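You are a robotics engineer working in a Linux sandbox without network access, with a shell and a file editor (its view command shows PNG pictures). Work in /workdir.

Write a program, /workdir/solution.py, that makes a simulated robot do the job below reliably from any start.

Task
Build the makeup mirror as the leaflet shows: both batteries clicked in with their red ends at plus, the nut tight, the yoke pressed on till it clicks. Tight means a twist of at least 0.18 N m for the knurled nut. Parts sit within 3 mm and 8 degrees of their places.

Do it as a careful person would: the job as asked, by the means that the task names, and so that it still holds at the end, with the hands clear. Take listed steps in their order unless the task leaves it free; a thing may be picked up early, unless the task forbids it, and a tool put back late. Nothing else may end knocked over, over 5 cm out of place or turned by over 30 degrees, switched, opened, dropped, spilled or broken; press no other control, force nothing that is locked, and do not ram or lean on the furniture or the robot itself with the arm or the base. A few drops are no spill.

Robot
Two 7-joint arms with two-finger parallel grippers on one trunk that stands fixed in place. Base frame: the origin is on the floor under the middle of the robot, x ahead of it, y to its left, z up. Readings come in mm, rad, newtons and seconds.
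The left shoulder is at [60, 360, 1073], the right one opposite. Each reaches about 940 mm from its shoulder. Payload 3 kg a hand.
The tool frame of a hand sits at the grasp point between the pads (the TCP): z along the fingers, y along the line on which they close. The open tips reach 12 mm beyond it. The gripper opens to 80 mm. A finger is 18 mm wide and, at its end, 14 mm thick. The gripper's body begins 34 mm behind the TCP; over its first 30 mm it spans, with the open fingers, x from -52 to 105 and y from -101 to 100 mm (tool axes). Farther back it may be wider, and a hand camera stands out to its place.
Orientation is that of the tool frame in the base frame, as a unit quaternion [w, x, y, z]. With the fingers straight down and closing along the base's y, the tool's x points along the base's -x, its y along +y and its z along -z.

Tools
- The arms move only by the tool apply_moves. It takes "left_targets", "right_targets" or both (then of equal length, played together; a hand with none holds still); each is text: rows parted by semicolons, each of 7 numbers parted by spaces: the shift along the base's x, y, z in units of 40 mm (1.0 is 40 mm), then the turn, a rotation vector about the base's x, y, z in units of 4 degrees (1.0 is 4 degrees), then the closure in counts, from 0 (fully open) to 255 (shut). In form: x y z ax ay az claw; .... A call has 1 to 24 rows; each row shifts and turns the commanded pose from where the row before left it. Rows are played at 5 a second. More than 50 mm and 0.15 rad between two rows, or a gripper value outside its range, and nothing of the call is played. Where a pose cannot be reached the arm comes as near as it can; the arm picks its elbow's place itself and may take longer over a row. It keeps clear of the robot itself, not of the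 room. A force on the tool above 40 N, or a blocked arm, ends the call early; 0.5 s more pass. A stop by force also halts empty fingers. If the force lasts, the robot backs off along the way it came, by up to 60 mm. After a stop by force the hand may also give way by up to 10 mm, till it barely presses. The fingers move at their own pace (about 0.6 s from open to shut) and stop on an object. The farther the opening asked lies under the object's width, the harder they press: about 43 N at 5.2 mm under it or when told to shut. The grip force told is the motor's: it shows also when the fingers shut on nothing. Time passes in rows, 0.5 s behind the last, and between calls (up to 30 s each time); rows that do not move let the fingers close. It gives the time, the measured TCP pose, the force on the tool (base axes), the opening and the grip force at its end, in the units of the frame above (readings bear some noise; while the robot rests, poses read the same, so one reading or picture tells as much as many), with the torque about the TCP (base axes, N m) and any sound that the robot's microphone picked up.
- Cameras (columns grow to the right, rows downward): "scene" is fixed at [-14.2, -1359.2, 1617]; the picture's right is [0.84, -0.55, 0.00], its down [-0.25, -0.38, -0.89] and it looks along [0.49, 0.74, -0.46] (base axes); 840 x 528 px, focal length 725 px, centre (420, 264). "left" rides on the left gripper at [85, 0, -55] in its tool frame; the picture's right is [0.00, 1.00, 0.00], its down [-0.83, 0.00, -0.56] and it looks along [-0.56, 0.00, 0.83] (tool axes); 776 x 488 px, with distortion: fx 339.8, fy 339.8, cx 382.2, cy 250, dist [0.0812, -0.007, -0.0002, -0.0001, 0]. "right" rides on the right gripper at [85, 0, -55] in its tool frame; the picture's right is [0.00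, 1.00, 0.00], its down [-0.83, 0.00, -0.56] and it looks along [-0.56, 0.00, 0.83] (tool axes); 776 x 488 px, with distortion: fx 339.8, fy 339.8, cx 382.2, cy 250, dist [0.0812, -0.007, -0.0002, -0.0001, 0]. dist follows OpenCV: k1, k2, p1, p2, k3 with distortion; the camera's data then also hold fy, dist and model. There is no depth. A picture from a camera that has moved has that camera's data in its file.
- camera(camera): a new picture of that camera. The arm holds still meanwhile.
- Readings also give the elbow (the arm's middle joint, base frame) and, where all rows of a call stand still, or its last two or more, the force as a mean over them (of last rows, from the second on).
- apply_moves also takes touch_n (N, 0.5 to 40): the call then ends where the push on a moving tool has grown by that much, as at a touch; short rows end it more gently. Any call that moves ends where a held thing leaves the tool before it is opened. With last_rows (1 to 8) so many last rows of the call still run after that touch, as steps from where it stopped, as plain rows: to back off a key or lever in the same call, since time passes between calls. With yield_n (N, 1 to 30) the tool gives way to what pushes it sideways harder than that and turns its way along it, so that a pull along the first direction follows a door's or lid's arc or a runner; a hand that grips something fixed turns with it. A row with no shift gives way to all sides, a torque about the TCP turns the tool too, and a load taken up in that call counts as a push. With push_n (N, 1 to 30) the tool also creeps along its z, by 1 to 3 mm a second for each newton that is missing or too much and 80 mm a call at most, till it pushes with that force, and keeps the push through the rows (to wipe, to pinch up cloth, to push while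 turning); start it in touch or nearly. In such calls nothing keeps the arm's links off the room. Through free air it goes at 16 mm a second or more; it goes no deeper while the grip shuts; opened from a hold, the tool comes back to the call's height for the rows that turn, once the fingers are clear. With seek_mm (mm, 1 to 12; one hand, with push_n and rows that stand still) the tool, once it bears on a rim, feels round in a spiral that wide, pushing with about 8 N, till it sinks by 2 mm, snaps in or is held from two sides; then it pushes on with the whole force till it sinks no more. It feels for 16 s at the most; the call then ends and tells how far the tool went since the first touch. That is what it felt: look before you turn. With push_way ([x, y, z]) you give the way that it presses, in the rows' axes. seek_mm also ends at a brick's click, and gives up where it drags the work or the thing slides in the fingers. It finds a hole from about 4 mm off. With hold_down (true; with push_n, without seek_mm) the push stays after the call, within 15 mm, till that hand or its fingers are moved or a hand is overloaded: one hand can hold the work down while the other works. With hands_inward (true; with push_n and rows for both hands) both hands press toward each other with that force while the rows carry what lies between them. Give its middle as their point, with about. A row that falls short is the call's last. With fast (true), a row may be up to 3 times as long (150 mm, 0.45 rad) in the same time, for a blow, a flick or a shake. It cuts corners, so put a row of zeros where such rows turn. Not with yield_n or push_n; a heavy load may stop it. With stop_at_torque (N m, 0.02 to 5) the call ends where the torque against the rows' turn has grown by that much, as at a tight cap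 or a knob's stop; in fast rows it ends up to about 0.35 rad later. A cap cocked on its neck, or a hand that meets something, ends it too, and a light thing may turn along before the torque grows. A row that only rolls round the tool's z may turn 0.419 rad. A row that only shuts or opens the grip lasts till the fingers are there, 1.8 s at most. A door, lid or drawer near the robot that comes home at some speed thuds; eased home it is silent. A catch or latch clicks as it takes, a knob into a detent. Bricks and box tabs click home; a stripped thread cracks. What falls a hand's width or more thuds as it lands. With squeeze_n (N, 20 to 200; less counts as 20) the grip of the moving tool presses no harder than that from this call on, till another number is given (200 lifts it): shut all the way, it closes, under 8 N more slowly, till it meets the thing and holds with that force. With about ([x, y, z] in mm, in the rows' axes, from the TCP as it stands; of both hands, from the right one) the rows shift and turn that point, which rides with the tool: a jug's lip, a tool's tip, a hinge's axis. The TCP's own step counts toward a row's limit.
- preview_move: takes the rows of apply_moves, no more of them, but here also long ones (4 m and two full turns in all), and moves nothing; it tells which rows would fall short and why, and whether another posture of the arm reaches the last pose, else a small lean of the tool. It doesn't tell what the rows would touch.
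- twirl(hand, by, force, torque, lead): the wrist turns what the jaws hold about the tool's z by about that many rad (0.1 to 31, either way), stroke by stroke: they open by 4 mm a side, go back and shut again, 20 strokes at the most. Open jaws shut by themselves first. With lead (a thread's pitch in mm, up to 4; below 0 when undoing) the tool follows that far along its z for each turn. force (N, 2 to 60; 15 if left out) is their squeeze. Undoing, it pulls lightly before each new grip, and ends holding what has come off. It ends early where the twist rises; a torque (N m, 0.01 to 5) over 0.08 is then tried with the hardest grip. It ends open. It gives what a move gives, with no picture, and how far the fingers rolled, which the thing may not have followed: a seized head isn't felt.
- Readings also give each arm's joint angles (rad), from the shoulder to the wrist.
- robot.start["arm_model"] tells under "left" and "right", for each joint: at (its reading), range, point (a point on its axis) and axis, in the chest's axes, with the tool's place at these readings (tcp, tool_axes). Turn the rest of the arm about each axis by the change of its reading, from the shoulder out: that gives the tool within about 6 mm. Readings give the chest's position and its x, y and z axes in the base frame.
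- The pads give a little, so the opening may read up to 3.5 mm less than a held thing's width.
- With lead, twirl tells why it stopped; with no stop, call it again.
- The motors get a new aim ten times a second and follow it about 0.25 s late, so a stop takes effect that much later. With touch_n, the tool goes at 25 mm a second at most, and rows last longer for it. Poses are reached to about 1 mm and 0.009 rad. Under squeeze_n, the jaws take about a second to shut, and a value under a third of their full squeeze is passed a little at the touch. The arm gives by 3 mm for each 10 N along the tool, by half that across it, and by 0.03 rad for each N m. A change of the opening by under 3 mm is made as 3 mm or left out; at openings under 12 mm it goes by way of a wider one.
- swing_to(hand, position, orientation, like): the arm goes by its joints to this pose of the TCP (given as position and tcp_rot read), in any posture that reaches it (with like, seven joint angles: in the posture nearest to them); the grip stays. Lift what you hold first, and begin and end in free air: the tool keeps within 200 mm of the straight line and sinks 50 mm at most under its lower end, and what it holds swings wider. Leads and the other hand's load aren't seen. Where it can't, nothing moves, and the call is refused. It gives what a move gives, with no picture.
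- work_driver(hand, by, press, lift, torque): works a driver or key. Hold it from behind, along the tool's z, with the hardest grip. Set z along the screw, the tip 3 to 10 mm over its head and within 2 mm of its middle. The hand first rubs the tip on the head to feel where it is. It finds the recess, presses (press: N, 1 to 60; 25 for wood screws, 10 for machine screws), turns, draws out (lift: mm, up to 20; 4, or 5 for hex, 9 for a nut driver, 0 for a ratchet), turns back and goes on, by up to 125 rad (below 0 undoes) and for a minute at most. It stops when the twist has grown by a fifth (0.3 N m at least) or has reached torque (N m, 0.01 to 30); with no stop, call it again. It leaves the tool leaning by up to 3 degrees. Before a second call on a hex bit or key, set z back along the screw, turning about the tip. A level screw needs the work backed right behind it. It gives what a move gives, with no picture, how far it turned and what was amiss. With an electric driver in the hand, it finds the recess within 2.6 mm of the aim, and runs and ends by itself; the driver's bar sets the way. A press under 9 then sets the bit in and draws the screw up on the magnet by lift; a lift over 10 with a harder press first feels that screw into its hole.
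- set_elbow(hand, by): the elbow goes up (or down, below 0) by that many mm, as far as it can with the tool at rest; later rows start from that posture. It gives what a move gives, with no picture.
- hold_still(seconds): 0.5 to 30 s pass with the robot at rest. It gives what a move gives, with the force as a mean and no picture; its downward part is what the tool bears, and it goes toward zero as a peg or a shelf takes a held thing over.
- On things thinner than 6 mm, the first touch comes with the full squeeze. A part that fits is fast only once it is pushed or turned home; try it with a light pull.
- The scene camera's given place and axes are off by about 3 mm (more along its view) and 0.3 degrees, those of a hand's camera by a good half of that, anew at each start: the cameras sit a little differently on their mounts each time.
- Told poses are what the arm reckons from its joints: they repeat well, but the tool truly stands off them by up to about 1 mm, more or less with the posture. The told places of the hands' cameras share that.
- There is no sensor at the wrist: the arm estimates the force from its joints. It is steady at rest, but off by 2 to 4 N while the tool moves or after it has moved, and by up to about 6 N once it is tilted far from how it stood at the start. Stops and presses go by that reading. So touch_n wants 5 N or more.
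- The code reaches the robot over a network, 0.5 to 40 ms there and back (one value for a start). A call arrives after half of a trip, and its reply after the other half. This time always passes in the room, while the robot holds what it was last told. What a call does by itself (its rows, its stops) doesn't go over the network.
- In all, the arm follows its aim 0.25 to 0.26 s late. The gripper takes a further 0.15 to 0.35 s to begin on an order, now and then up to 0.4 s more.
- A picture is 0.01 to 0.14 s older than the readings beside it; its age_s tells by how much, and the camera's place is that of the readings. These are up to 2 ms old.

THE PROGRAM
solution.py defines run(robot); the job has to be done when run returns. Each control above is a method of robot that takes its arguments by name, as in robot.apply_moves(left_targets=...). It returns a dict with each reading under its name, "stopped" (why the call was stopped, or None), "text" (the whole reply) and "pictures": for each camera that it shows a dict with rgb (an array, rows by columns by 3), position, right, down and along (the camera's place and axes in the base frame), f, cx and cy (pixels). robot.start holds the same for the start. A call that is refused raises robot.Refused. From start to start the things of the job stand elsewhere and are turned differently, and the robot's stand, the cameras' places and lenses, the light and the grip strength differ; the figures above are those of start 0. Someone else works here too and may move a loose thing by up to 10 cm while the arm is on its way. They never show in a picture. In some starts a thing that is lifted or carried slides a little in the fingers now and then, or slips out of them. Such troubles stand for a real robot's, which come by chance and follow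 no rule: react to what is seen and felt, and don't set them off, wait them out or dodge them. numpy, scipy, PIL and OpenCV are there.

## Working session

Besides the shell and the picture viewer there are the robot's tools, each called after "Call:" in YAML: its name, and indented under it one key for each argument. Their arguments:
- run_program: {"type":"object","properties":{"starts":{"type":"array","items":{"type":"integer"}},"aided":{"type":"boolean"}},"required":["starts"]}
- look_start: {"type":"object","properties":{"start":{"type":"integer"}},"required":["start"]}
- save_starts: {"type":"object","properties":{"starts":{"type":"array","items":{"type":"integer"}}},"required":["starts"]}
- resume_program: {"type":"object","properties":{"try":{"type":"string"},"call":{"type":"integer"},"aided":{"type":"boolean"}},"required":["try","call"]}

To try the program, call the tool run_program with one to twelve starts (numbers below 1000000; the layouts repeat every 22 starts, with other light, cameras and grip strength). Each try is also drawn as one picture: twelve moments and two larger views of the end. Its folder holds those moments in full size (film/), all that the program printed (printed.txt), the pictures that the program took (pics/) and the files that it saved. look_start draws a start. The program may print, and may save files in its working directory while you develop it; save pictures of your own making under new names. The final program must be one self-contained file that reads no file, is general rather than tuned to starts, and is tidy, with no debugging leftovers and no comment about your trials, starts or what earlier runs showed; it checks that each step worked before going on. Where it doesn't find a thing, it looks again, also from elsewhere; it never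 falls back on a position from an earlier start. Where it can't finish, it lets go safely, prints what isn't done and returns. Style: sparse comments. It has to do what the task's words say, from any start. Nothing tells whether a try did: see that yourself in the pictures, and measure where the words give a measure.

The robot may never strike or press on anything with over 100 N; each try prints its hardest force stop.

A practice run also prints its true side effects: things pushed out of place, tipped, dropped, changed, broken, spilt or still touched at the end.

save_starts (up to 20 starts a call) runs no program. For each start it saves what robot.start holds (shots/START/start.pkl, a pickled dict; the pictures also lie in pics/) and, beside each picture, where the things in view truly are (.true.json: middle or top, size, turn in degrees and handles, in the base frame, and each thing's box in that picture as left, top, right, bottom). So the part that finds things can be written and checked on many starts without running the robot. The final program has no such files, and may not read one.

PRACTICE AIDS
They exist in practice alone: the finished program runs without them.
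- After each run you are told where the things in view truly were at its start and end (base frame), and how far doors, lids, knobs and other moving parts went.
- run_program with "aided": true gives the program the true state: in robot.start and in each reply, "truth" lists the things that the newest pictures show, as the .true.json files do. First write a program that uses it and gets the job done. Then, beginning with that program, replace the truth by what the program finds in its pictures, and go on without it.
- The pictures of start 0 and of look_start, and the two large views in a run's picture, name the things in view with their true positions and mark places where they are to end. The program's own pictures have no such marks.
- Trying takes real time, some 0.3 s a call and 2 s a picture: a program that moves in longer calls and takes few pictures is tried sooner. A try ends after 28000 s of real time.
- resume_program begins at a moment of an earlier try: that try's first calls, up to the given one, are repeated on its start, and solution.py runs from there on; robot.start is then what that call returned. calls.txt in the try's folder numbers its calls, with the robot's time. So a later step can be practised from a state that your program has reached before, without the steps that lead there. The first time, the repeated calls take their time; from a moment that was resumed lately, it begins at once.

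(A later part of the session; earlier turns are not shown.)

```bash
cd /workdir; cat dev/src/c_plan.py
```

```text
# ---------------------------------------------------------------- grips and room to move

HAND = [Box((-20.5, 20.5), (-101, 101), (-60, -34)), Box((-28, 28), (-101, 101), (-105, -60)),
        Box((-52, -20), (-17, 17), (-82, -45)), Box((78, 112), (-18, 18), (-82, -50)),
        Box((20, 55), (-9, 9), (-100, -80)), Box((55, 85), (-9, 9), (-92, -70)), Box((-48, 48), (-48, 48), (-260, -105))]
HAND_CORNERS = np.concatenate([grid_of(*box.limits) for box in HAND])
FAR = 32.0
NOTHING = np.zeros((0, 3))
Grip = collections.namedtuple("Grip", "cost pose width fits", defaults=[True])
Plan = collections.namedtuple("Plan", "cost grip")
NO_PLAN = Plan(math.inf, None)


def distance_to(boxes, points):
    limits = np.array([box.limits for box in boxes])
    points = points[((points > limits[..., 0].min(0) - FAR) & (points < limits[..., 1].max(0) + FAR)).all(1)].T
    beyond = np.maximum(limits[..., :1] - points, points - limits[..., 1:])
    return (norm(np.maximum(beyond, 0), axis=1) + np.minimum(beyond.max(1), 0)).min(initial=FAR)


def distance_to_limb(end, direction, length, radius, points):
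    points = points[points[:, 2] > end[2] - 2 * radius - FAR]
    along = np.clip((end - points) @ direction, 0, length)
    return min(norm(points - end + along[:, None] * direction, axis=1).min(initial=math.inf), end[2] - TABLE) - radius


def stand(x, y, z, rotation=np.eye(3)):
    return frame((x, y, z), rotation)


def at_height(T, z):
    return stand(*T[:2, 3], z, T[:3, :3])


def grip_at(height, lean, ahead=0.0, yaw=0.0):
    rotation = hand(yaw, lean)
    return frame(height * Z + ahead * rotation[:, 2], rotation)


def kind(key):
    return key.rstrip(" 12")


def laid_at(name, T, spot):
    """The pose with the turn of T in which a part lies on the table with its middle over a spot."""
    T = shifted(T, spot - middle_of(name, T))
    return shifted(T, (TABLE - apply(T, SKINS[name])[:, 2].min()) * Z)


@dataclass
class Part:
    """seat is the part's height in the base. grips are in the part's frame and hold for each of its turns; with those that
    fit, it can be put on. lays are its ways to lie on the table, each with the turns from which it settles into that.
    doubt is how far it may settle in the fingers."""
    seat: float
    grips: list
    turns: list
    lays: list
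    doubt: tuple = (1.5, 0.5, 2.5, 1.5, 4, 1.5)


def first(option):
    return option[0]


SAME = frame()
ANY_YAW = spins(Z, range(0, 360, 15))
HALF_TURN = spins(Z, (0, 180))
ROLLED = spins(X, range(-60, 61, 5))
SIDEWAYS = frame(rotation=ON_ITS_SIDE)
FLIPS = {name: stand(0, 0, height, turn(X, 180)) for name, height in (("column", 24.9), ("nut", 11.9), ("head", 0))}
POST_GRIPS = [stand(68.5 * s, 13 * t, -43, hand(90 * t, lean)) for s in SIDES for t in SIDES for lean in (35, 38, 45, 52)]
BATTERY_GRIPS = [Grip(abs(lean) / 10 + 5 * (ahead < -8) + abs(aside), grip_at(0, lean, ahead, 90) @ stand(aside, 0, 0), 49.5)
                 for lean in range(-20, 41, 10) for ahead, aside in ((-8, 0), (-12, 0), (-9, -5), (-9, 5))]
BATTERY_GRIPS += [Grip(cost + abs(x) / 10 + lean / 10, stand(x, 0, height + math.sqrt(lean) / 2, hand(0, lean)), width, False)
                  for cost, height, width in ((4, 7, 13.6), (6, 11.5, 13.6), (12, 16.5, 10.5))
                  for x in (-19, -10, 0, 10, 19) for lean in (0, 15, 30)]
YOKE_GRIPS = [Grip(0, grip_at(17, 0, yaw=yaw), 20.9) for yaw in (-19, 19)]
YOKE_GRIPS += [Grip(4, shifted(grip_at(81, lean, -11, 90), 68 * s * X), 16.4, False) for s in SIDES for lean in (-45, -55)]
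YOKE_GRIPS += [Grip(6 + abs(lean) / 20, frame(yoke_arc(angle), turn(Y, -angle) @ turn(X, roll)) @ grip_at(0, lean, -5 - abs(lean) / 11, yaw), 7.8, False)
               for angle in (25, 45, 65) for roll in range(0, 360, 30) for lean in (-45, 0, 45) for yaw in (0, 180)]
HEAD_GRIPS = [Grip(abs(lean) / 10 + abs(around) / 15, frame(turn(Y, around) @ (47 * Z), hand(0, lean)), 16.0)
              for lean in range(-50, 51, 10) for around in (0, 20, 40, -20, -40) if lean * around >= 0]
HEAD_GRIPS += [Grip(8, frame(turn(Y, around) @ (47 * Z), hand(0, lean)), 16.0, False)
               for around in (-60, 60) for lean in (around / 2, around, around * 1.5)]
HEAD_GRIPS += [Grip(12, frame(rotation=turn(X, 90)) @ stand(x, 0, z, hand(yaw, lean)), 14.6, False)
               for x, z, yaw, lean in ((73.8, 7.8, 0, 45), (71, 7.5, 0, 22), (68.5, 5.5, 0, 0), (68.5, 5.5, 180, 0))]
HEAD_TURNS = HALF_TURN + [FLIPS["head"] @ spin for spin in HALF_TURN]
PARTS = {
    "base": Part(0, [Grip(lean / 10, grip_at(84, lean), 11.8) for lean in (0, 15, 30, 45)], ANY_YAW, [(SAME, ANY_YAW)]),
    "battery": Part(27, BATTERY_GRIPS, HALF_TURN, [(SAME, ROLLED)], (0.8, 0.5, 1.5, 2, 2, 2)),
    "cover": Part(16, [Grip((lean - 42) / 3, shifted(grip_at(43.5, lean), 1.3 * X), 26.6) for lean in (42, 47)]
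                  + [Grip(3, grip_at(41, lean), 26.6, False) for lean in (0, 20)], ANY_YAW, [(SAME, ANY_YAW)]),
    "column": Part(55, [Grip(lean / 10, grip_at(24 + lean / 15, lean), 21.1) for lean in (0, 15, 30)]
                   + [Grip(8, grip_at(16, lean, -8), 21.1) for lean in (-45, -55)] + [Grip(8, grip_at(13, -89, -4), 21.1, False)],
                   ANY_YAW + [FLIPS["column"] @ spin for spin in ANY_YAW], [(SAME, ANY_YAW), (SIDEWAYS, ANY_YAW)]),
    "nut": Part(80, [Grip(abs(lean) / 10 + 4 * (lean < 0), grip_at(14 + abs(lean) / 15, lean), 31.0) for lean in (0, 15, 30, -27)]
                + [Grip(8, grip_at(7, lean, -10), 31.0) for lean in (-45, -55)] + [Grip(8, grip_at(6, -90, -4), 31.0, False)],
                ANY_YAW + [FLIPS["nut"] @ spin for spin in ANY_YAW],
                [(SAME, ANY_YAW), (SIDEWAYS, [tip @ spin for tip in spins(Y, (0, -12, 12)) for spin in ANY_YAW]), (FLIPS["nut"], ANY_YAW)]),
    "yoke": Part(94, YOKE_GRIPS, HALF_TURN, [(SAME, HALF_TURN), (frame(rotation=turn(X, 91.4)), HALF_TURN)], (1.5, 0.5, 2.5, 2, 4, 3)),
    "head": Part(179, HEAD_GRIPS, HEAD_TURNS, [(lay, HEAD_TURNS) for lay in spins(Y, (0, 45)) + spins(X, [90])]),
}


def hold_of(name, grip):
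    """The part's pose in the hand. The column and the head are alike either way up: their top is toward the hand."""
    hold = inv(grip)
    return hold @ FLIPS[name] if name in ("column", "head") and hold[2, 2] > 0 else hold


class Table:
    """What is known to lie where, and what the hands can do there."""

    def __init__(self):
        self.loose, self.lost, self.fitted, self.failed_grips, self.wall, self.views = {}, set(), [], [], 480.0, []

    @property
    def base(self):
        return self.loose["base"]

    def has(self, name):
        return any(name == fitted for fitted, _ in self.fitted)

    def skin(self, key):
        things = [(kind(key), SAME)] + self.fitted * (key == "base")
        return np.concatenate([apply(self.loose[key] @ T, SKINS[name]) for name, T in things])

    def obstacles(self, *without):
        return np.concatenate([self.skin(key) for key in self.loose if key not in without] + [np.zeros((1, 3))])

    def room(self, arm, T, width, points, gripped=NOTHING):
        """The least gap between the arm and the points, the table or the wall; only the fingers may touch gripped."""
        local, corners = apply(inv(T), points), apply(T, HAND_CORNERS)
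        wrist, forearm, pin, _, _ = arm.posture(T)
        tips = apply(T, mirrored((9, width / 2 + 14, 12)))
        return min(distance_to(HAND, np.r_[local, apply(inv(T), gripped)]), distance_to(fingers(width), local),
                   distance_to_limb(wrist, forearm, 250, 70, points), distance_to_limb(wrist + 70 * pin, forearm, 120, 60, points),
                   corners[:, 2].min() - TABLE, 4 * (tips[:, 2].min() - TABLE), self.wall - corners[:, 1].max(), self.wall - wrist[1] - 130)

    def effort(self, arm, T, width, points, gripped=NOTHING, grace=0):
        """The cost of coming down to a pose; infinite where it is out of reach or in the way of something."""
        if T[2, 2] > -0.45:
            return math.inf
        slack = min(arm.slack(T), arm.slack(lifted(T, 70)))
        room = math.inf if slack >= -2 * grace else -math.inf
        for up in (0, 12, 30, 55):
            if room >= -grace:
                room = min(room, self.room(arm, lifted(T, up), width, points, gripped))
        if room < -grace:
            return math.inf
        return 4 * math.exp(-slack / 15) + 8 * math.exp(-room / 4) + abs(arm.posture(T).roll - arm.posture(arm.pose).roll) / 400

    def widest(self, arm, poses, width, points):
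        """The widest opening round a part's width for which the fingers have room at the poses."""
        openings = [min(OPEN, width + extra) for extra in (OPEN, 28, 17, 9)]
        return next((opening for opening in openings if all(self.room(arm, T, opening, points) > 3 for T in poses)), openings[-1])

    def distrust(self, pose):
        return sum(6 * math.exp(-sum(gap(pose, failed)) / 20) for failed in self.failed_grips)

    def grips_on(self, arm, key, T, fitting=False):
        """The grips that a hand can take on a part that lies at T, with all their costs."""
        name, points, grips = kind(key), self.obstacles(key), []
        gripped = apply(T, SKINS[name])
        for grip in PARTS[name].grips:
            turned = []
            for spin in PARTS[name].turns if grip.fits or not fitting else ():
                pose = T @ spin @ grip.pose
                if pose[2, 2] < -0.5 and abs(pose[2, 1]) < (0.4 if grip.fits and name != "head" else 0.75):
                    cost = grip.cost + 20 * abs(pose[2, 1]) + self.effort(arm, pose, grip.width + 9, points, gripped)
                    turned.append(grip._replace(cost=cost + self.distrust(pose), pose=spin @ grip.pose))
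            grips += sorted(turned, key=first)[:5]
        return [grip for grip in grips if grip.cost < math.inf]

    def placings(self, arm, hold, width, targets, points, grace=0):
        """(cost, target) for the targets at which a part that is held so can be let go, the easiest first."""
        options = [(self.effort(arm, target @ inv(hold), width + 8, points, grace=grace), target) for target in targets]
        return sorted((option for option in options if option[0] < math.inf), key=first)

    def plan_move(self, arm, key, T, grips, targets):
        """The easiest of the grips on a part at T that also serves to put it at one of the targets."""
        points, queue = self.obstacles(key), [(grip.cost + 4, grip, None) for grip in grips]
        while queue:
            queue.sort(key=first)
            cost, grip, goal = queue.pop(0)
            if goal is None:
                hold = hold_of(kind(key), grip.pose)
                queue += [(grip.cost + more, grip, target @ inv(hold)) for more, target in self.placings(arm, hold, grip.width, targets, points)[:2]]
            elif arm.reaches(T @ grip.pose, goal):
                log('plan', arm.side, key, '%.1f' % cost, 'w', grip.width, *['yaw %.0f tilt %.0f' % (tilt_and_yaw(H)[1], np.degrees(norm(tilt_and_yaw(H)[0]))) for H in (T @ grip.pose, goal)])  #D
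                return Plan(cost, grip)
        return NO_PLAN

    def handy(self, T, points, spare):
        """Whether the right hand can do all the work on a base that stands there."""
        arm, radial = self.right, heading(T[:3, 3] - self.right.shoulder)
        poses = [stand(*T[:2, 3], TABLE + height, hand(radial)) for height in (90, 270)]
        if not self.has("cover"):
            poses += [T @ stand(0, side * SLOT, height) @ grip_at(0, 10, -8, 90 * side) for side in SIDES for height in (38, 90)]
        if min(map(arm.slack, poses)) < spare:
            return False
        poses += [stand(*T[:2, 3], TABLE + 94, hand(radial + yaw)) for yaw in range(-100, 201, 30)]
        return all(self.room(arm, pose, 60, points) > spare for pose in poses)

    def shoves(self, arm, key):
        """(cost, hand pose, shift) for the pushes with shut fingers that take a thing along a free way."""
        skin, points, middle = self.skin(key), self.obstacles(key), middle_of(kind(key), self.loose[key])
        nearby, radius = cKDTree(points), norm((skin - middle)[:, :2], axis=1).max()
        for way in ring(1, 0, 18):
            lane = skin[(abs((skin - middle) @ np.cross(Z, way)) < 9) & (skin[:, 2] < skin[:, 2].min() + 45)]
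            touching = [(nearby.query(skin + far * way + 5 * Z, distance_upper_bound=4)[0] < 4).sum() for far in range(0, 121, 10)]
            for far in (40, 80, 120) if len(lane) else ():
                goal = middle + far * way
                if max(touching[:far // 10 + 1]) > touching[0] + 8 or not self.is_bare(goal, radius + 25):
                    break
                back, shift, options = lane[np.argmin(lane @ way)], (far + 10) * way, []
                start = middle + ((back - middle) @ way - 22) * way
                for yaw, lean in itertools.product(range(0, 360, 30), (0, 22, 45)):
                    pose = stand(*start[:2], max(back[2] + 6, TABLE + 17), hand(heading(way) + yaw, lean))
                    cost = self.effort(arm, pose, 0, np.r_[points, skin]) + self.distrust(pose) + lean / 10 + 3 * bool(yaw % 90)
                    for k in (1, 0.5):
                        cost += cost < math.inf and self.effort(arm, shifted(pose, k * shift), 0, points)
                    options.append((cost, pose, shift))
                if min(options, key=first)[0] < math.inf and norm((goal - self.right.shoulder)[:2]) < 770:
                    yield min(options, key=first)

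    def plan_shove(self, arm, key):
        """The push, of a part or of the base beside it, that leaves most room for gripping the part: the thing, a pose and a shift."""
        plans = []
        for pushed in (key, "base"):
            before = self.loose[pushed]
            for cost, pose, shift in list(self.shoves(arm, pushed)):
                self.loose[pushed] = shifted(before, shift - 10 * unit(shift))
                if pushed != key and not self.handy(self.base, self.obstacles("base"), 3):
                    continue
                room = cKDTree(self.obstacles(key)[:, :2]).query(self.skin(key)[:, :2])[0].min()
                apart = cKDTree(self.skin("base")[:, :2]).query(self.skin(key)[:, :2])[0].min()
                grips = self.grips_on(self.right, key, self.loose[key])
                plans.append((cost / 2 + 5 * (pushed != key) + min([grip.cost for grip in grips] + [50]) - (min(room, 60) + min(apart, 120)) / 6, pushed, pose, shift))
            self.loose[pushed] = before
        log('shoves', [(round(p[0]), p[1], f1(p[3][:2])) for p in sorted(plans, key=first)[:4]])  #D
        return next((plan[1:] for plan in sorted(plans, key=first)[:8] if arm.reaches(plan[2], shifted(*plan[2:]))), None)

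    def gauge(self, arm, load):
        """A function that tells the clearance of the hand, and of the held part's skin if there is one, at a pose."""
        points, width = self.obstacles(), OPEN if load is None else arm.width
        nearby = cKDTree(points)

        def clearance(T):
            room = self.room(arm, T, width, points)
            if load is None:
                return room
            carried = apply(T, load)
            return min(room, nearby.query(carried, distance_upper_bound=2 * FAR)[0].min() / 1.6, carried[:, 2].min() - TABLE)

        return clearance

    def plan_way(self, arm, goal, load=None, onward=()):
        """Poses that lead to the goal over what is in the way, and leave the arm fit for the onward poses.

        A load goes no higher than it must, and not toward the table's edge."""
        start, clearance, ways = arm.pose, self.gauge(arm, load), []

        def clear_height(T):
            lowest = max(T[2, 3], TABLE + 165) if load is None or "base" in self.lost else TABLE + 35
            heights, rooms = lowest + np.arange(0, 330, 15), []
            while len(rooms) < len(heights) and max(rooms, default=0) <= 16:
                T = at_height(T, heights[len(rooms)])
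                rooms.append(min(clearance(T), arm.slack(T) + 25))
            return heights[np.argmax(rooms)]

        def drawn_in(T, by):
            x, y, z = T[:3, 3] + by * unit((arm.shoulder - T[:3, 3]) * (1, 1, 0))
            return stand(x if load is None else max(x, min(T[0, 3], 590)), y, z, T[:3, :3])

        for other_way, inward in itertools.product((False, True), (0, 70, 140)):
            near, far = drawn_in(start, inward), drawn_in(goal, inward)
            track = arm.route(near, far, 30, other_way)
            track = [start] + (arm.route(start, near, 30) + track + arm.route(far, goal, 30) if inward else track)
            heights, index = np.array([clear_height(T) for T in track]), np.arange(len(track))
            heights[[0, -1]] = np.maximum(heights[[0, -1]], (start[2, 3], goal[2, 3]))
            heights = (heights - 30 * np.maximum(abs(index - index[:, None]) - 1, 0)).max(1)
            track = [at_height(T, height) for T, height in zip(track, heights)]
            up, down = (arm.route(a, b) if gap(a, b)[0] > 0.01 else [] for a, b in ((start, track[0]), (track[-1], goal)))
            poses = up + track[1:] + down
            least, misses = min(map(clearance, track)), arm.misses(poses)
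            if least > 0 and 0 not in misses:
                ways.append((min(least - 12, 0) - 5 * len(misses) - 20 * (not arm.reaches(*onward, by=poses)), poses))
                if ways[-1][0] == 0:
                    log('way', other_way, inward, round(least), heights[::2].round())  #D
                    return poses
        if not ways:
            raise Trouble("there is no free way")
        log('way poor', [round(way[0]) for way in ways])  #D
        return max(ways, key=first)[1]

    def is_bare(self, spot, radius, nearby=None):
        """Whether a round spot is on the table, with none of the nearby points on it."""
        if nearby and nearby.query(spot[:2])[0] < radius:
            return False
        edge = ring(radius, TABLE, 16) + (*spot[:2], 0)
        return all(any(view.sample("no wood", point[None]) < 0.5 for view in self.views if view.sees(point[None])[0])
                   for point in edge[edge[:, 0] < 600])

    def places(self, key, near, spare=20):
        """(pose, ways to let go) for laying a part on bare table, the nearest spots first."""
        name, taken, nearby = kind(key), [], cKDTree(self.obstacles(key)[:, :2])
        radius = max(30, norm(SKINS[name] - SKINS[name].mean(0), axis=1).max()) + spare
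        spots = grid_of(range(500, 821, 15), range(-520, 300, 15), 0)
        for spot in spots[np.argsort(norm((spots - near)[:, :2], axis=1))]:
            in_reach = norm((spot - self.right.shoulder)[:2]) < (830 if name == "cover" else 760)
            if "base" in self.lost and norm((spot - self.base[:3, 3])[:2]) < 170 + radius:
                continue
            if in_reach and all(norm(spot - old) > 45 for old in taken) and self.is_bare(spot, radius, nearby):
                taken.append(spot)
                for lay, turns in PARTS[name].lays:
                    for spin in spins(Z, (0,) if turns is ANY_YAW and abs(lay[2, 2]) > 0.99 else range(0, 360, 45)):
                        yield laid_at(name, spin @ lay, spot), [laid_at(name, spin @ lay @ each, spot) for each in turns]

    def find_wall(self):
        """The wall on the left runs along the table's edge."""
        view, ys = self.views[0], np.arange(380, 700, 5)
        wood = [y for y in ys if view.sample("wood", grid_of(range(620, 800, 15), y, TABLE)) > 0.5]
        self.wall = max(wood, default=440) + 20.0
        log('wall', self.wall)  #D
```

```bash
cd /workdir; sed -n 1,400p dev/src/d_job.py
```

```text
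# ---------------------------------------------------------------- looking

LOOKOUTS = {"left": (150,), "right": (-130, -460)}
PARKED = {"left": stand(530, 150, 1380, hand(0)), "right": stand(500, -480, 1120, hand(0))}
BATTERIES = "battery 1", "battery 2"


class Watcher(Table):
    """Moves the cameras about and keeps track of the things."""

    def __init__(self, robot):
        super().__init__()
        self.robot = robot
        self.left, self.right = Arm(robot, "left"), Arm(robot, "right")
        self.arm, self.searches = self.left, 0
        self.held = self.grip = self.hold = self.first_hold = None

    def use(self, arm):
        if arm is not self.arm:
            self.park()
            self.arm = arm

    def park(self):
        self.arm.opening = OPEN
        self.travel(PARKED[self.arm.side])

    @property
    def load(self):
        return apply(self.hold, SKINS[kind(self.held)]) if self.held else None

    def travel(self, goal, *onward):
        poses = self.plan_way(self.arm, goal, self.load, onward)
        poses = drop_test(self, poses)  #D
        stopped = poses and self.arm.play(poses)
        if stopped:
            raise Trouble(stopped)
        if max(gap(self.arm.pose, goal)) > 3:
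            self.arm.go(goal)

    def survey(self):
        self.views = []
        for arm in (self.left, self.right):
            self.use(arm)
            pictures = [self.robot.start["pictures"][arm.side]]
            for y in LOOKOUTS[arm.side]:
                arm.go(stand(570, y, 1030, hand(0, 12)))
                pictures.insert(0, arm.look().picture)
            for picture in pictures[::-1]:
                if not arm.calibrated:
                    arm.calibrate(picture)
            self.views += [arm.view_of(picture) for picture in pictures]
            arm.wood = wood_colour(arm.view_of(pictures[0]))
        self.find_wall()
        for name, stance in LAID_OUT.items():
            found = sightings(name, [stance], self.views)
            for i, key in enumerate(BATTERIES if name == "battery" else (name,)):
                if i < len(found):
                    self.note(key, found[i])
                elif name != "leaflet":
                    self.lost.add(key)
            if found and name in ("leaflet", "base", "head", "yoke"):
                for view in self.views:
                    view.cover.append((SOLIDS[name], found[0]))
        if not self.lost.intersection(BATTERIES):
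            first, second = (self.loose[key] for key in BATTERIES)
            self.loose["battery rest"] = frame((first + second)[:3, 3] / 2, first[:3, :3])

    def note(self, key, T):
        on_rest = key in ("yoke", "head") and T[2, 2] > 0.99 and abs((T - LAID_OUT[key].pose)[2, 3]) < 5
        for each in (key, key + " rest") if on_rest else (key,):
            self.loose[each] = T
            self.lost.discard(each)
        note_pose('note', key, T, self.robot)  #D

    def look(self):
        view = self.arm.look()
        if self.held:
            self.check_hold(view)
        return view

    def check_hold(self, view):
        """Measures how the part lies in the fingers, also if it has slid down in them, and hides it in the view."""
        name = kind(self.held)
        if abs(self.arm.width - self.grip.width) > 3:
            raise Trouble(f"the {name} slipped out")
        solids, doubt, expected = SOLIDS[name], np.array(PARTS[name].doubt), view.tool @ self.first_hold
        T, share = fit(solids, expected, [view], doubt, view.tool, 12)
        slides = [fit(solids, shifted(expected, -drop * Z), [view], doubt * (1.5, 1, 1.5, 1, 2, 1), view.tool, 30)[0] for drop in (4, 11, 18, 25)]
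        slid, slid_share = best(fit(solids, slid, [view], doubt, view.tool) for slid in slides)
        log('hold', name, '%.2f %.2f' % (share, slid_share), f1(six_of(inv(view.tool) @ T @ inv(self.first_hold))), f1(six_of(inv(view.tool) @ slid @ inv(self.first_hold))))  #D
        note_fit(name, view, expected, T, share)  #D
        if slid_share > share + 0.1:
            T, share = slid, slid_share
        if share > 0.3:
            self.hold = inv(view.tool) @ T
            if max(gap(self.hold, self.first_hold)) > 4:
                self.first_hold = self.hold
        note_pose('held', name, view.tool @ self.hold, self.robot)  #D
        view.cover.append((solids, view.tool @ self.hold))

    def look_at(self, point, distance, bearing=0, slanted=False):
        """Takes a picture of a point from about that far and that side; gives None where the arm has no room for it."""
        arm, clearance = self.arm, self.gauge(self.arm, self.load)
        tries = [(1, 20), (1, 5), (1, -10), (1.3, 5), (1.3, -10), (1.3, -25), (1.8, -25)]
        for farther, lean in [(1, -5)] * slanted + tries:
            T = frame(rotation=hand(heading(point - arm.shoulder) + bearing, lean))
            T = shifted(T, point - apply(T @ arm.mount, farther * distance * np.array([0, -0.1, 1])))
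            if arm.slack(T) > 10 and clearance(T) > 25:
                arm.opening = 0 if self.held else OPEN
                self.travel(T)
                return self.look()
        return None

    def model(self, key):
        """A thing's solids; the base's include what is fitted on it, as far as that shows."""
        if key != "base":
            return SOLIDS[kind(key)] + HEAD * (key == "head rest" and "head" in self.loose)
        solids = BASE[:1] + ROD if self.has("cover") else BASE
        if self.has("cover") and not self.has("yoke"):
            solids = solids + BLADE
        return solids + [solid.raised(T[2, 3]) for name, T in self.fitted if name not in ("battery", "head") for solid in SOLIDS[name]]

    def find(self, key):
        """Looks for a thing however it lies: first where it was, then all over the table, and from several sides."""
        self.use(self.right)
        name, stances, below = kind(key), FALLEN[kind(key)], 0
        supports = cKDTree(self.obstacles(*self.lost))
        if key == "base" and self.has("cover"):
            below, supports = PARTS["cover"].seat, None
            name, stances = "cover", [Stance(COVER_COLOURS, on_table(below))]
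        known = [(kind(other), T) for other, T in self.loose.items() if other not in self.lost]
        if "base" not in self.lost:
            known += [(other, self.base @ T) for other, T in self.fitted]
        cover = [(SOLIDS[other], T) for other, T in known if other in ("leaflet", "head", "yoke", "column", name)]
        spots = [(*self.loose[key][:2, 3], TABLE)] if key in self.loose else []
        self.searches += 1
        side = 23 * self.searches % 60 - 30
        for spot in np.array(spots + [(700, y, TABLE) for y in (-100, -450, 220)]):
            views = []
            for bearings in ((-60, 0, 60), (120, -120)):
                for bearing in bearings:
                    view = self.look_at(spot, 330, side + bearing, bearing != 0)
                    if view:
                        view.cover += cover
                        views.append(view)
                for T in sightings(name, stances, views, [(v - 270, v + 270) for v in spot[:2]], supports)[:3] if views else ():
                    if all(norm(middle_of(name, T) - middle_of(name, taken)) > 10 for other, taken in known if other == name):
                        if self.confirm(key, shifted(T, -below * Z), views, side + 30):
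                            return
        raise Trouble(f"the {kind(key)} was not found")

    def confirm(self, key, T, views, bearing):
        """Takes a closer look at a sighting from another side, and notes its pose if it holds."""
        before, self.loose[key] = self.loose.get(key), T
        middle = middle_of(kind(key), T)
        close = self.look_at(middle, 220, bearing, True) or self.look_at(middle, 220)
        if close:
            flat, leaning = (fit(self.model(key), T, [close] + views, spread, frame(middle), 14) for spread in (ON_TABLE, ANYHOW))
            log('confirm %.2f %.2f' % (flat[1], leaning[1]))  #D
            leans = norm(six_of(leaning[0] @ inv(T))[3:5]) > 4 and leaning[1] > flat[1] + 0.03
            T, share = leaning if leans and key not in ("base", "head rest") else flat
            note_fit(key, close, self.loose[key], T, share)  #D
            if share > 0.4:
                self.note(key, settled(kind(key), levelled(kind(key), T)))
                return True
        del self.loose[key]
        if before is not None:
            self.loose[key] = before
        return False

    def locate(self, keys):
        for key in self.lost.intersection(keys):
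            self.find(key)

    def measure(self, key, view, limit, spread=ON_TABLE, yaws=(0,)):
        """Refits a loose thing in a view, where it is expected within the limit."""
        before = self.loose[key]
        for wide in (1, 3):
            doubt = np.multiply(spread, (wide, wide, 1, 1, 1, 1))
            T, share = best(fit(self.model(key), before @ spin, [view], doubt, upright_pivot(before), 14 * wide) for spin in spins(Z, yaws))
            if share > 0.38:
                break
        note_fit(key, view, before, T, share, self.model(key))  #D
        note_pose('measure %.2f' % share, key, T, self.robot)  #D
        if share < 0.38 or norm(T[:3, 3] - before[:3, 3]) > limit:
            self.lost.add(key)
            raise Trouble(f"the {kind(key)} is not where it was")
        self.loose[key] = T

    def check_base(self, view):
        self.measure("base", view, 12, (2.5, 2.5, 1, 0.2, 0.2, 1.5), (0,) if self.has("cover") else (0, -5, 5, -10, 10))

    def turn_by_marks(self, views):
        T = fit(BASE[:2], self.base, views, ON_TABLE, search=14)[0]
        marks = grid_of((36, 38.7, 41.5), (-SLOT, SLOT), 16)
        return [(T @ spin, views[-1].sample("red", apply(T @ spin, marks))) for spin in spins(Z, range(0, 360, 2))]

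    def turn_by_shape(self, views):
        shape = [solid.raised(PARTS["yoke"].seat) for solid in YOKE] if self.has("yoke") else BLADE
        fits = [fit(shape, self.base @ spin, views, np.array([1, 1, 1, 0.1, 0.1, 8]), shifted(self.base, 108 * Z), 6)
                for spin in spins(Z, range(-90, 90, 10))]
        return [(frame(self.base[:3, 3], turn(Z, heading(T[:, 0]))), share) for T, share in fits]

    def read_base(self):
        """Finds the base's exact place and turn: by its plus marks, else by the blade or the yoke."""
        self.use(self.right)
        self.locate(["base"])
        covered, views = self.has("cover"), []
        height, distance = (150, 250) if self.has("yoke") else (108, 85) if covered else (20, 250)
        for bearing in (0, 70, 180, -70):
            view = self.look_at(apply(self.base, height * Z), distance, bearing)
            if view is None:
                continue
            views.append(view)
            if covered:
                self.check_base(view)
            if len(views) > covered:
                T, merit = best(self.turn_by_shape(views) if covered else self.turn_by_marks(views))
                note_pose('turn %.2f' % merit, 'base', T, self.robot)  #D
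                if merit > 0.35:
                    self.loose["base"] = T
                    return self.check_base(view)
        self.lost.add("base")
        raise Trouble("the base's turn was not seen")

    def lies_on(self, key, seat, above=3.5):
        """Whether a loose part was last seen at a seat in the base, or up to that much above it."""
        if key not in self.loose or key in self.lost:
            return False
        name = kind(key)
        T = inv(self.base @ seat) @ self.loose[key]
        T = T @ FLIPS[name] if name in ("column", "head") and T[2, 2] < 0 else T
        axes = (0,) if name == "battery" else (2,) if name in ROUND else (0, 2)
        return norm(T[:2, 3]) < 6 and -6 < T[2, 3] < above and all(T[i, i] > math.cos(math.radians(7)) for i in axes)

    def check_seat(self, key, seat, view):
        """Makes sure by sight that a part which was let go is at its seat."""
        name = kind(key)
        if name != "cover":
            view.cover.append((SOLIDS[name], self.base @ seat))
            self.check_base(view)
            view.cover.pop()
        expected = self.base @ seat
        view.cover.append((ROD + BLADE, self.base))
        aside = 4 if name == "cover" else 1
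        T, share = fit(SOLIDS[name], expected, [view], np.array([aside, aside, 3, 2, 2, 2]), search=14)
        note_fit(name, view, expected, T, share)  #D
        log('seat', name, '%.2f' % share, f1(six_of(inv(expected) @ T)))  #D
        if share < 0.38:
            self.lost.add(key)
            raise Trouble(f"the {name} is not on the base")
        if name == "cover" and norm((T - expected)[:3, 3]) < 15:
            self.loose["base"] = shifted(self.base, (T - expected)[:3, 3] * (1, 1, 0))
        self.note(key, T)
        if not self.lies_on(key, seat):
            raise Trouble(f"the {name} is not seated")

    def count_in(self, key, seat):
        del self.loose[key]
        self.fitted.append((kind(key), seat))
        self.right.clicked = False


# ---------------------------------------------------------------- handling

class Handler(Watcher):
    """Takes, carries and sets down the parts."""

    def follow(self, key, pose, view, limit):
        """Measures a thing anew, and moves a hand pose along with it."""
        before = self.loose[key]
        self.measure(key, view, limit)
        spun = turn(Z, 0 if key in ROUND and abs(before[2, 2]) > 0.99 else six_of(self.loose[key] @ inv(before))[5])
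        return frame(spun @ (pose - before)[:3, 3] + (*self.loose[key][:2, 3], before[2, 3]), spun @ pose[:3, :3])

    def pick(self, key, grip):
        arm, name, points = self.arm, kind(key), self.obstacles(key)
        pose = self.loose[key] @ grip.pose
        arm.opening = self.widest(arm, [lifted(pose, up) for up in (22, 45, 70, 100)], grip.width, points)
        self.travel(lifted(pose, 70), pose)
        pose = self.follow(key, pose, arm.look(), 15)
        arm.go(lifted(pose, 22), step=20)
        pose = self.follow(key, pose, arm.look(), 4)
        arm.jaws(min(grip.width + 28, self.widest(arm, [pose, lifted(pose, 11)], grip.width, points)))
        self.lost.add(key)
        self.failed_grips.append(pose)
        arm.go(pose, step=5, within=1.2, touch_n=10)
        width = arm.jaws(0)
        if abs(width - grip.width) > 2:
            raise Trouble(f"the grip on the {name} failed")
        self.failed_grips.pop()
        self.lost.discard(key)
        hold = hold_of(name, inv(self.loose.pop(key)) @ pose)
        if name == "yoke" and grip.fits:
            # The pads settle on the nearest flats of the hub.
            askew = wrap(2 * heading(hold[:, 0])) / 2
            hold = frame(rotation=turn(Z, math.copysign(11.25, askew) - askew)) @ hold
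        self.held, self.grip, self.hold, self.first_hold, arm.clicked = key, grip._replace(width=width), hold, hold, False
        arm.rise(25, 10)
        self.look()
        if (arm.pose @ hold)[2, 3] - (arm.pose @ self.hold)[2, 3] > 10 and grip.fits:
            arm.lower(25, 7)
            self.release(18)
            raise Trouble(f"the {name} slid in the fingers")

    def release(self, extra):
        """Lets go; the part counts as lost till it has been seen again."""
        key, self.held = self.held, None
        self.loose[key] = self.arm.pose @ self.hold
        self.lost.add(key)
        self.arm.jaws(min(OPEN, self.grip.width + extra))
        return key

    def set_in(self, pose, slack=6):
        """Lowers the held part till it touches, feels for the way on if it is too high, and makes sure that it went all the way."""
        arm, floor = self.arm, (pose @ self.hold)[2, 3]
        for seeks_left in (2, 1, 0):
            arm.lower(arm.pose[2, 3] - pose[2, 3] + 8, 8, 3)
            log('left to go %.1f' % (arm.pose[2, 3] - pose[2, 3]))  #D
            if arm.pose[2, 3] - pose[2, 3] < 2.5 and arm.width > self.grip.width - 3:
                return
            self.look()
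            if (arm.pose @ self.hold)[2, 3] < floor + slack:
                return
            if seeks_left:
                arm.seek()
        raise Trouble(f"the {kind(self.held)} did not go on")

    def choose(self, targets, grace=2):
        """The easiest of the targets at which the held part can be let go, or None."""
        options = self.placings(self.arm, self.hold, self.grip.width, targets, self.obstacles(), grace)
        return next((target for _, target in options[:5] if self.arm.reaches(target @ inv(self.hold))), None)

    def put_down(self, place, ways):
        arm, name, target = self.arm, kind(self.held), self.choose(ways)
        if target is None:
            raise Trouble(f"the {name} cannot be put down as it is held")
        self.travel(shifted(target @ inv(self.hold), 20 * Z), target @ inv(self.hold))
        self.look()
        pose = target @ inv(self.hold)
        if name == "head" and self.grip.fits:
            self.set_in(pose)
        else:
            arm.go(shifted(pose, 16 * Z), within=1, touch_n=10)
            arm.lower(arm.pose[2, 3] - pose[2, 3] + 2, 10 if name == "base" else 7, 3)
        key = self.release(18)
        arm.go(lifted(arm.pose, 45), step=20)
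        arm.jaws(OPEN)
        self.loose[key] = place
        self.measure(key, arm.look(), 15)
        self.loose[key] = at_height(self.loose[key], place[2, 3])
        self.lost.discard(key)

    def put_aside(self):
        """Lays the held part on the table, or the head back on its rest."""
        self.look()
        options = itertools.islice(self.places(self.held, self.arm.pose[:3, 3]), 400)
        if self.held == "head" and self.grip.fits:
            rest = self.loose["head rest"]
            options = itertools.chain([(rest, [rest @ spin for spin in HALF_TURN])], options)
        for place, ways in options:
            if self.choose(ways, 0) is not None:
                return self.put_down(place, ways)
        raise Trouble(f"there is no place for the {kind(self.held)}")

    def plan_fetch(self, key, T, targets):
        return self.plan_move(self.right, key, T, self.grips_on(self.right, key, T, fitting=True), targets)

    def plan_relay(self, arm, key, T, targets, moves, count=240):
        """The first of so many moves that leave a part where and how the right hand can take it well: a grip, a place and its ways.

        With no number of moves, it is one to any open spot."""
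        grips = self.grips_on(arm, key, T)
        options = self.places(key, T[:3, 3]) if moves == 1 else self.places(key, (620, -300, 0), 20 if moves else 45)
        for place, ways in itertools.islice(options, count if grips else 0):
            if moves == 1 and not self.grips_on(self.right, key, place, fitting=True) or not moves and gap(place, T)[0] < 60:
                continue
            grip = self.plan_move(arm, key, T, grips, ways).grip
            if grip and moves == 1 and self.plan_fetch(key, place, targets).cost > 25:
                continue
            if grip and (moves != 2 or self.plan_relay(self.right, key, place, targets, 1, 32)):
                return grip, place, ways
        return None

    def bring_closer(self, key, targets):
        for moves, arm in itertools.product((1, 2, None), (self.right, self.left)):
            if self.grips_on(arm, key, self.loose[key]):
                self.use(arm)
                relay = self.plan_relay(arm, key, self.loose[key], targets, moves, 100 if moves == 2 else 240)
                if relay:
                    log('relay', arm.side, moves)  #D
                    self.pick(key, relay[0])
                    return self.put_down(*relay[1:])
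        self.shove(key)

    def shove(self, key):
        """Makes room round a part that no hand can grip."""
        for arm in (self.right, self.left):
```

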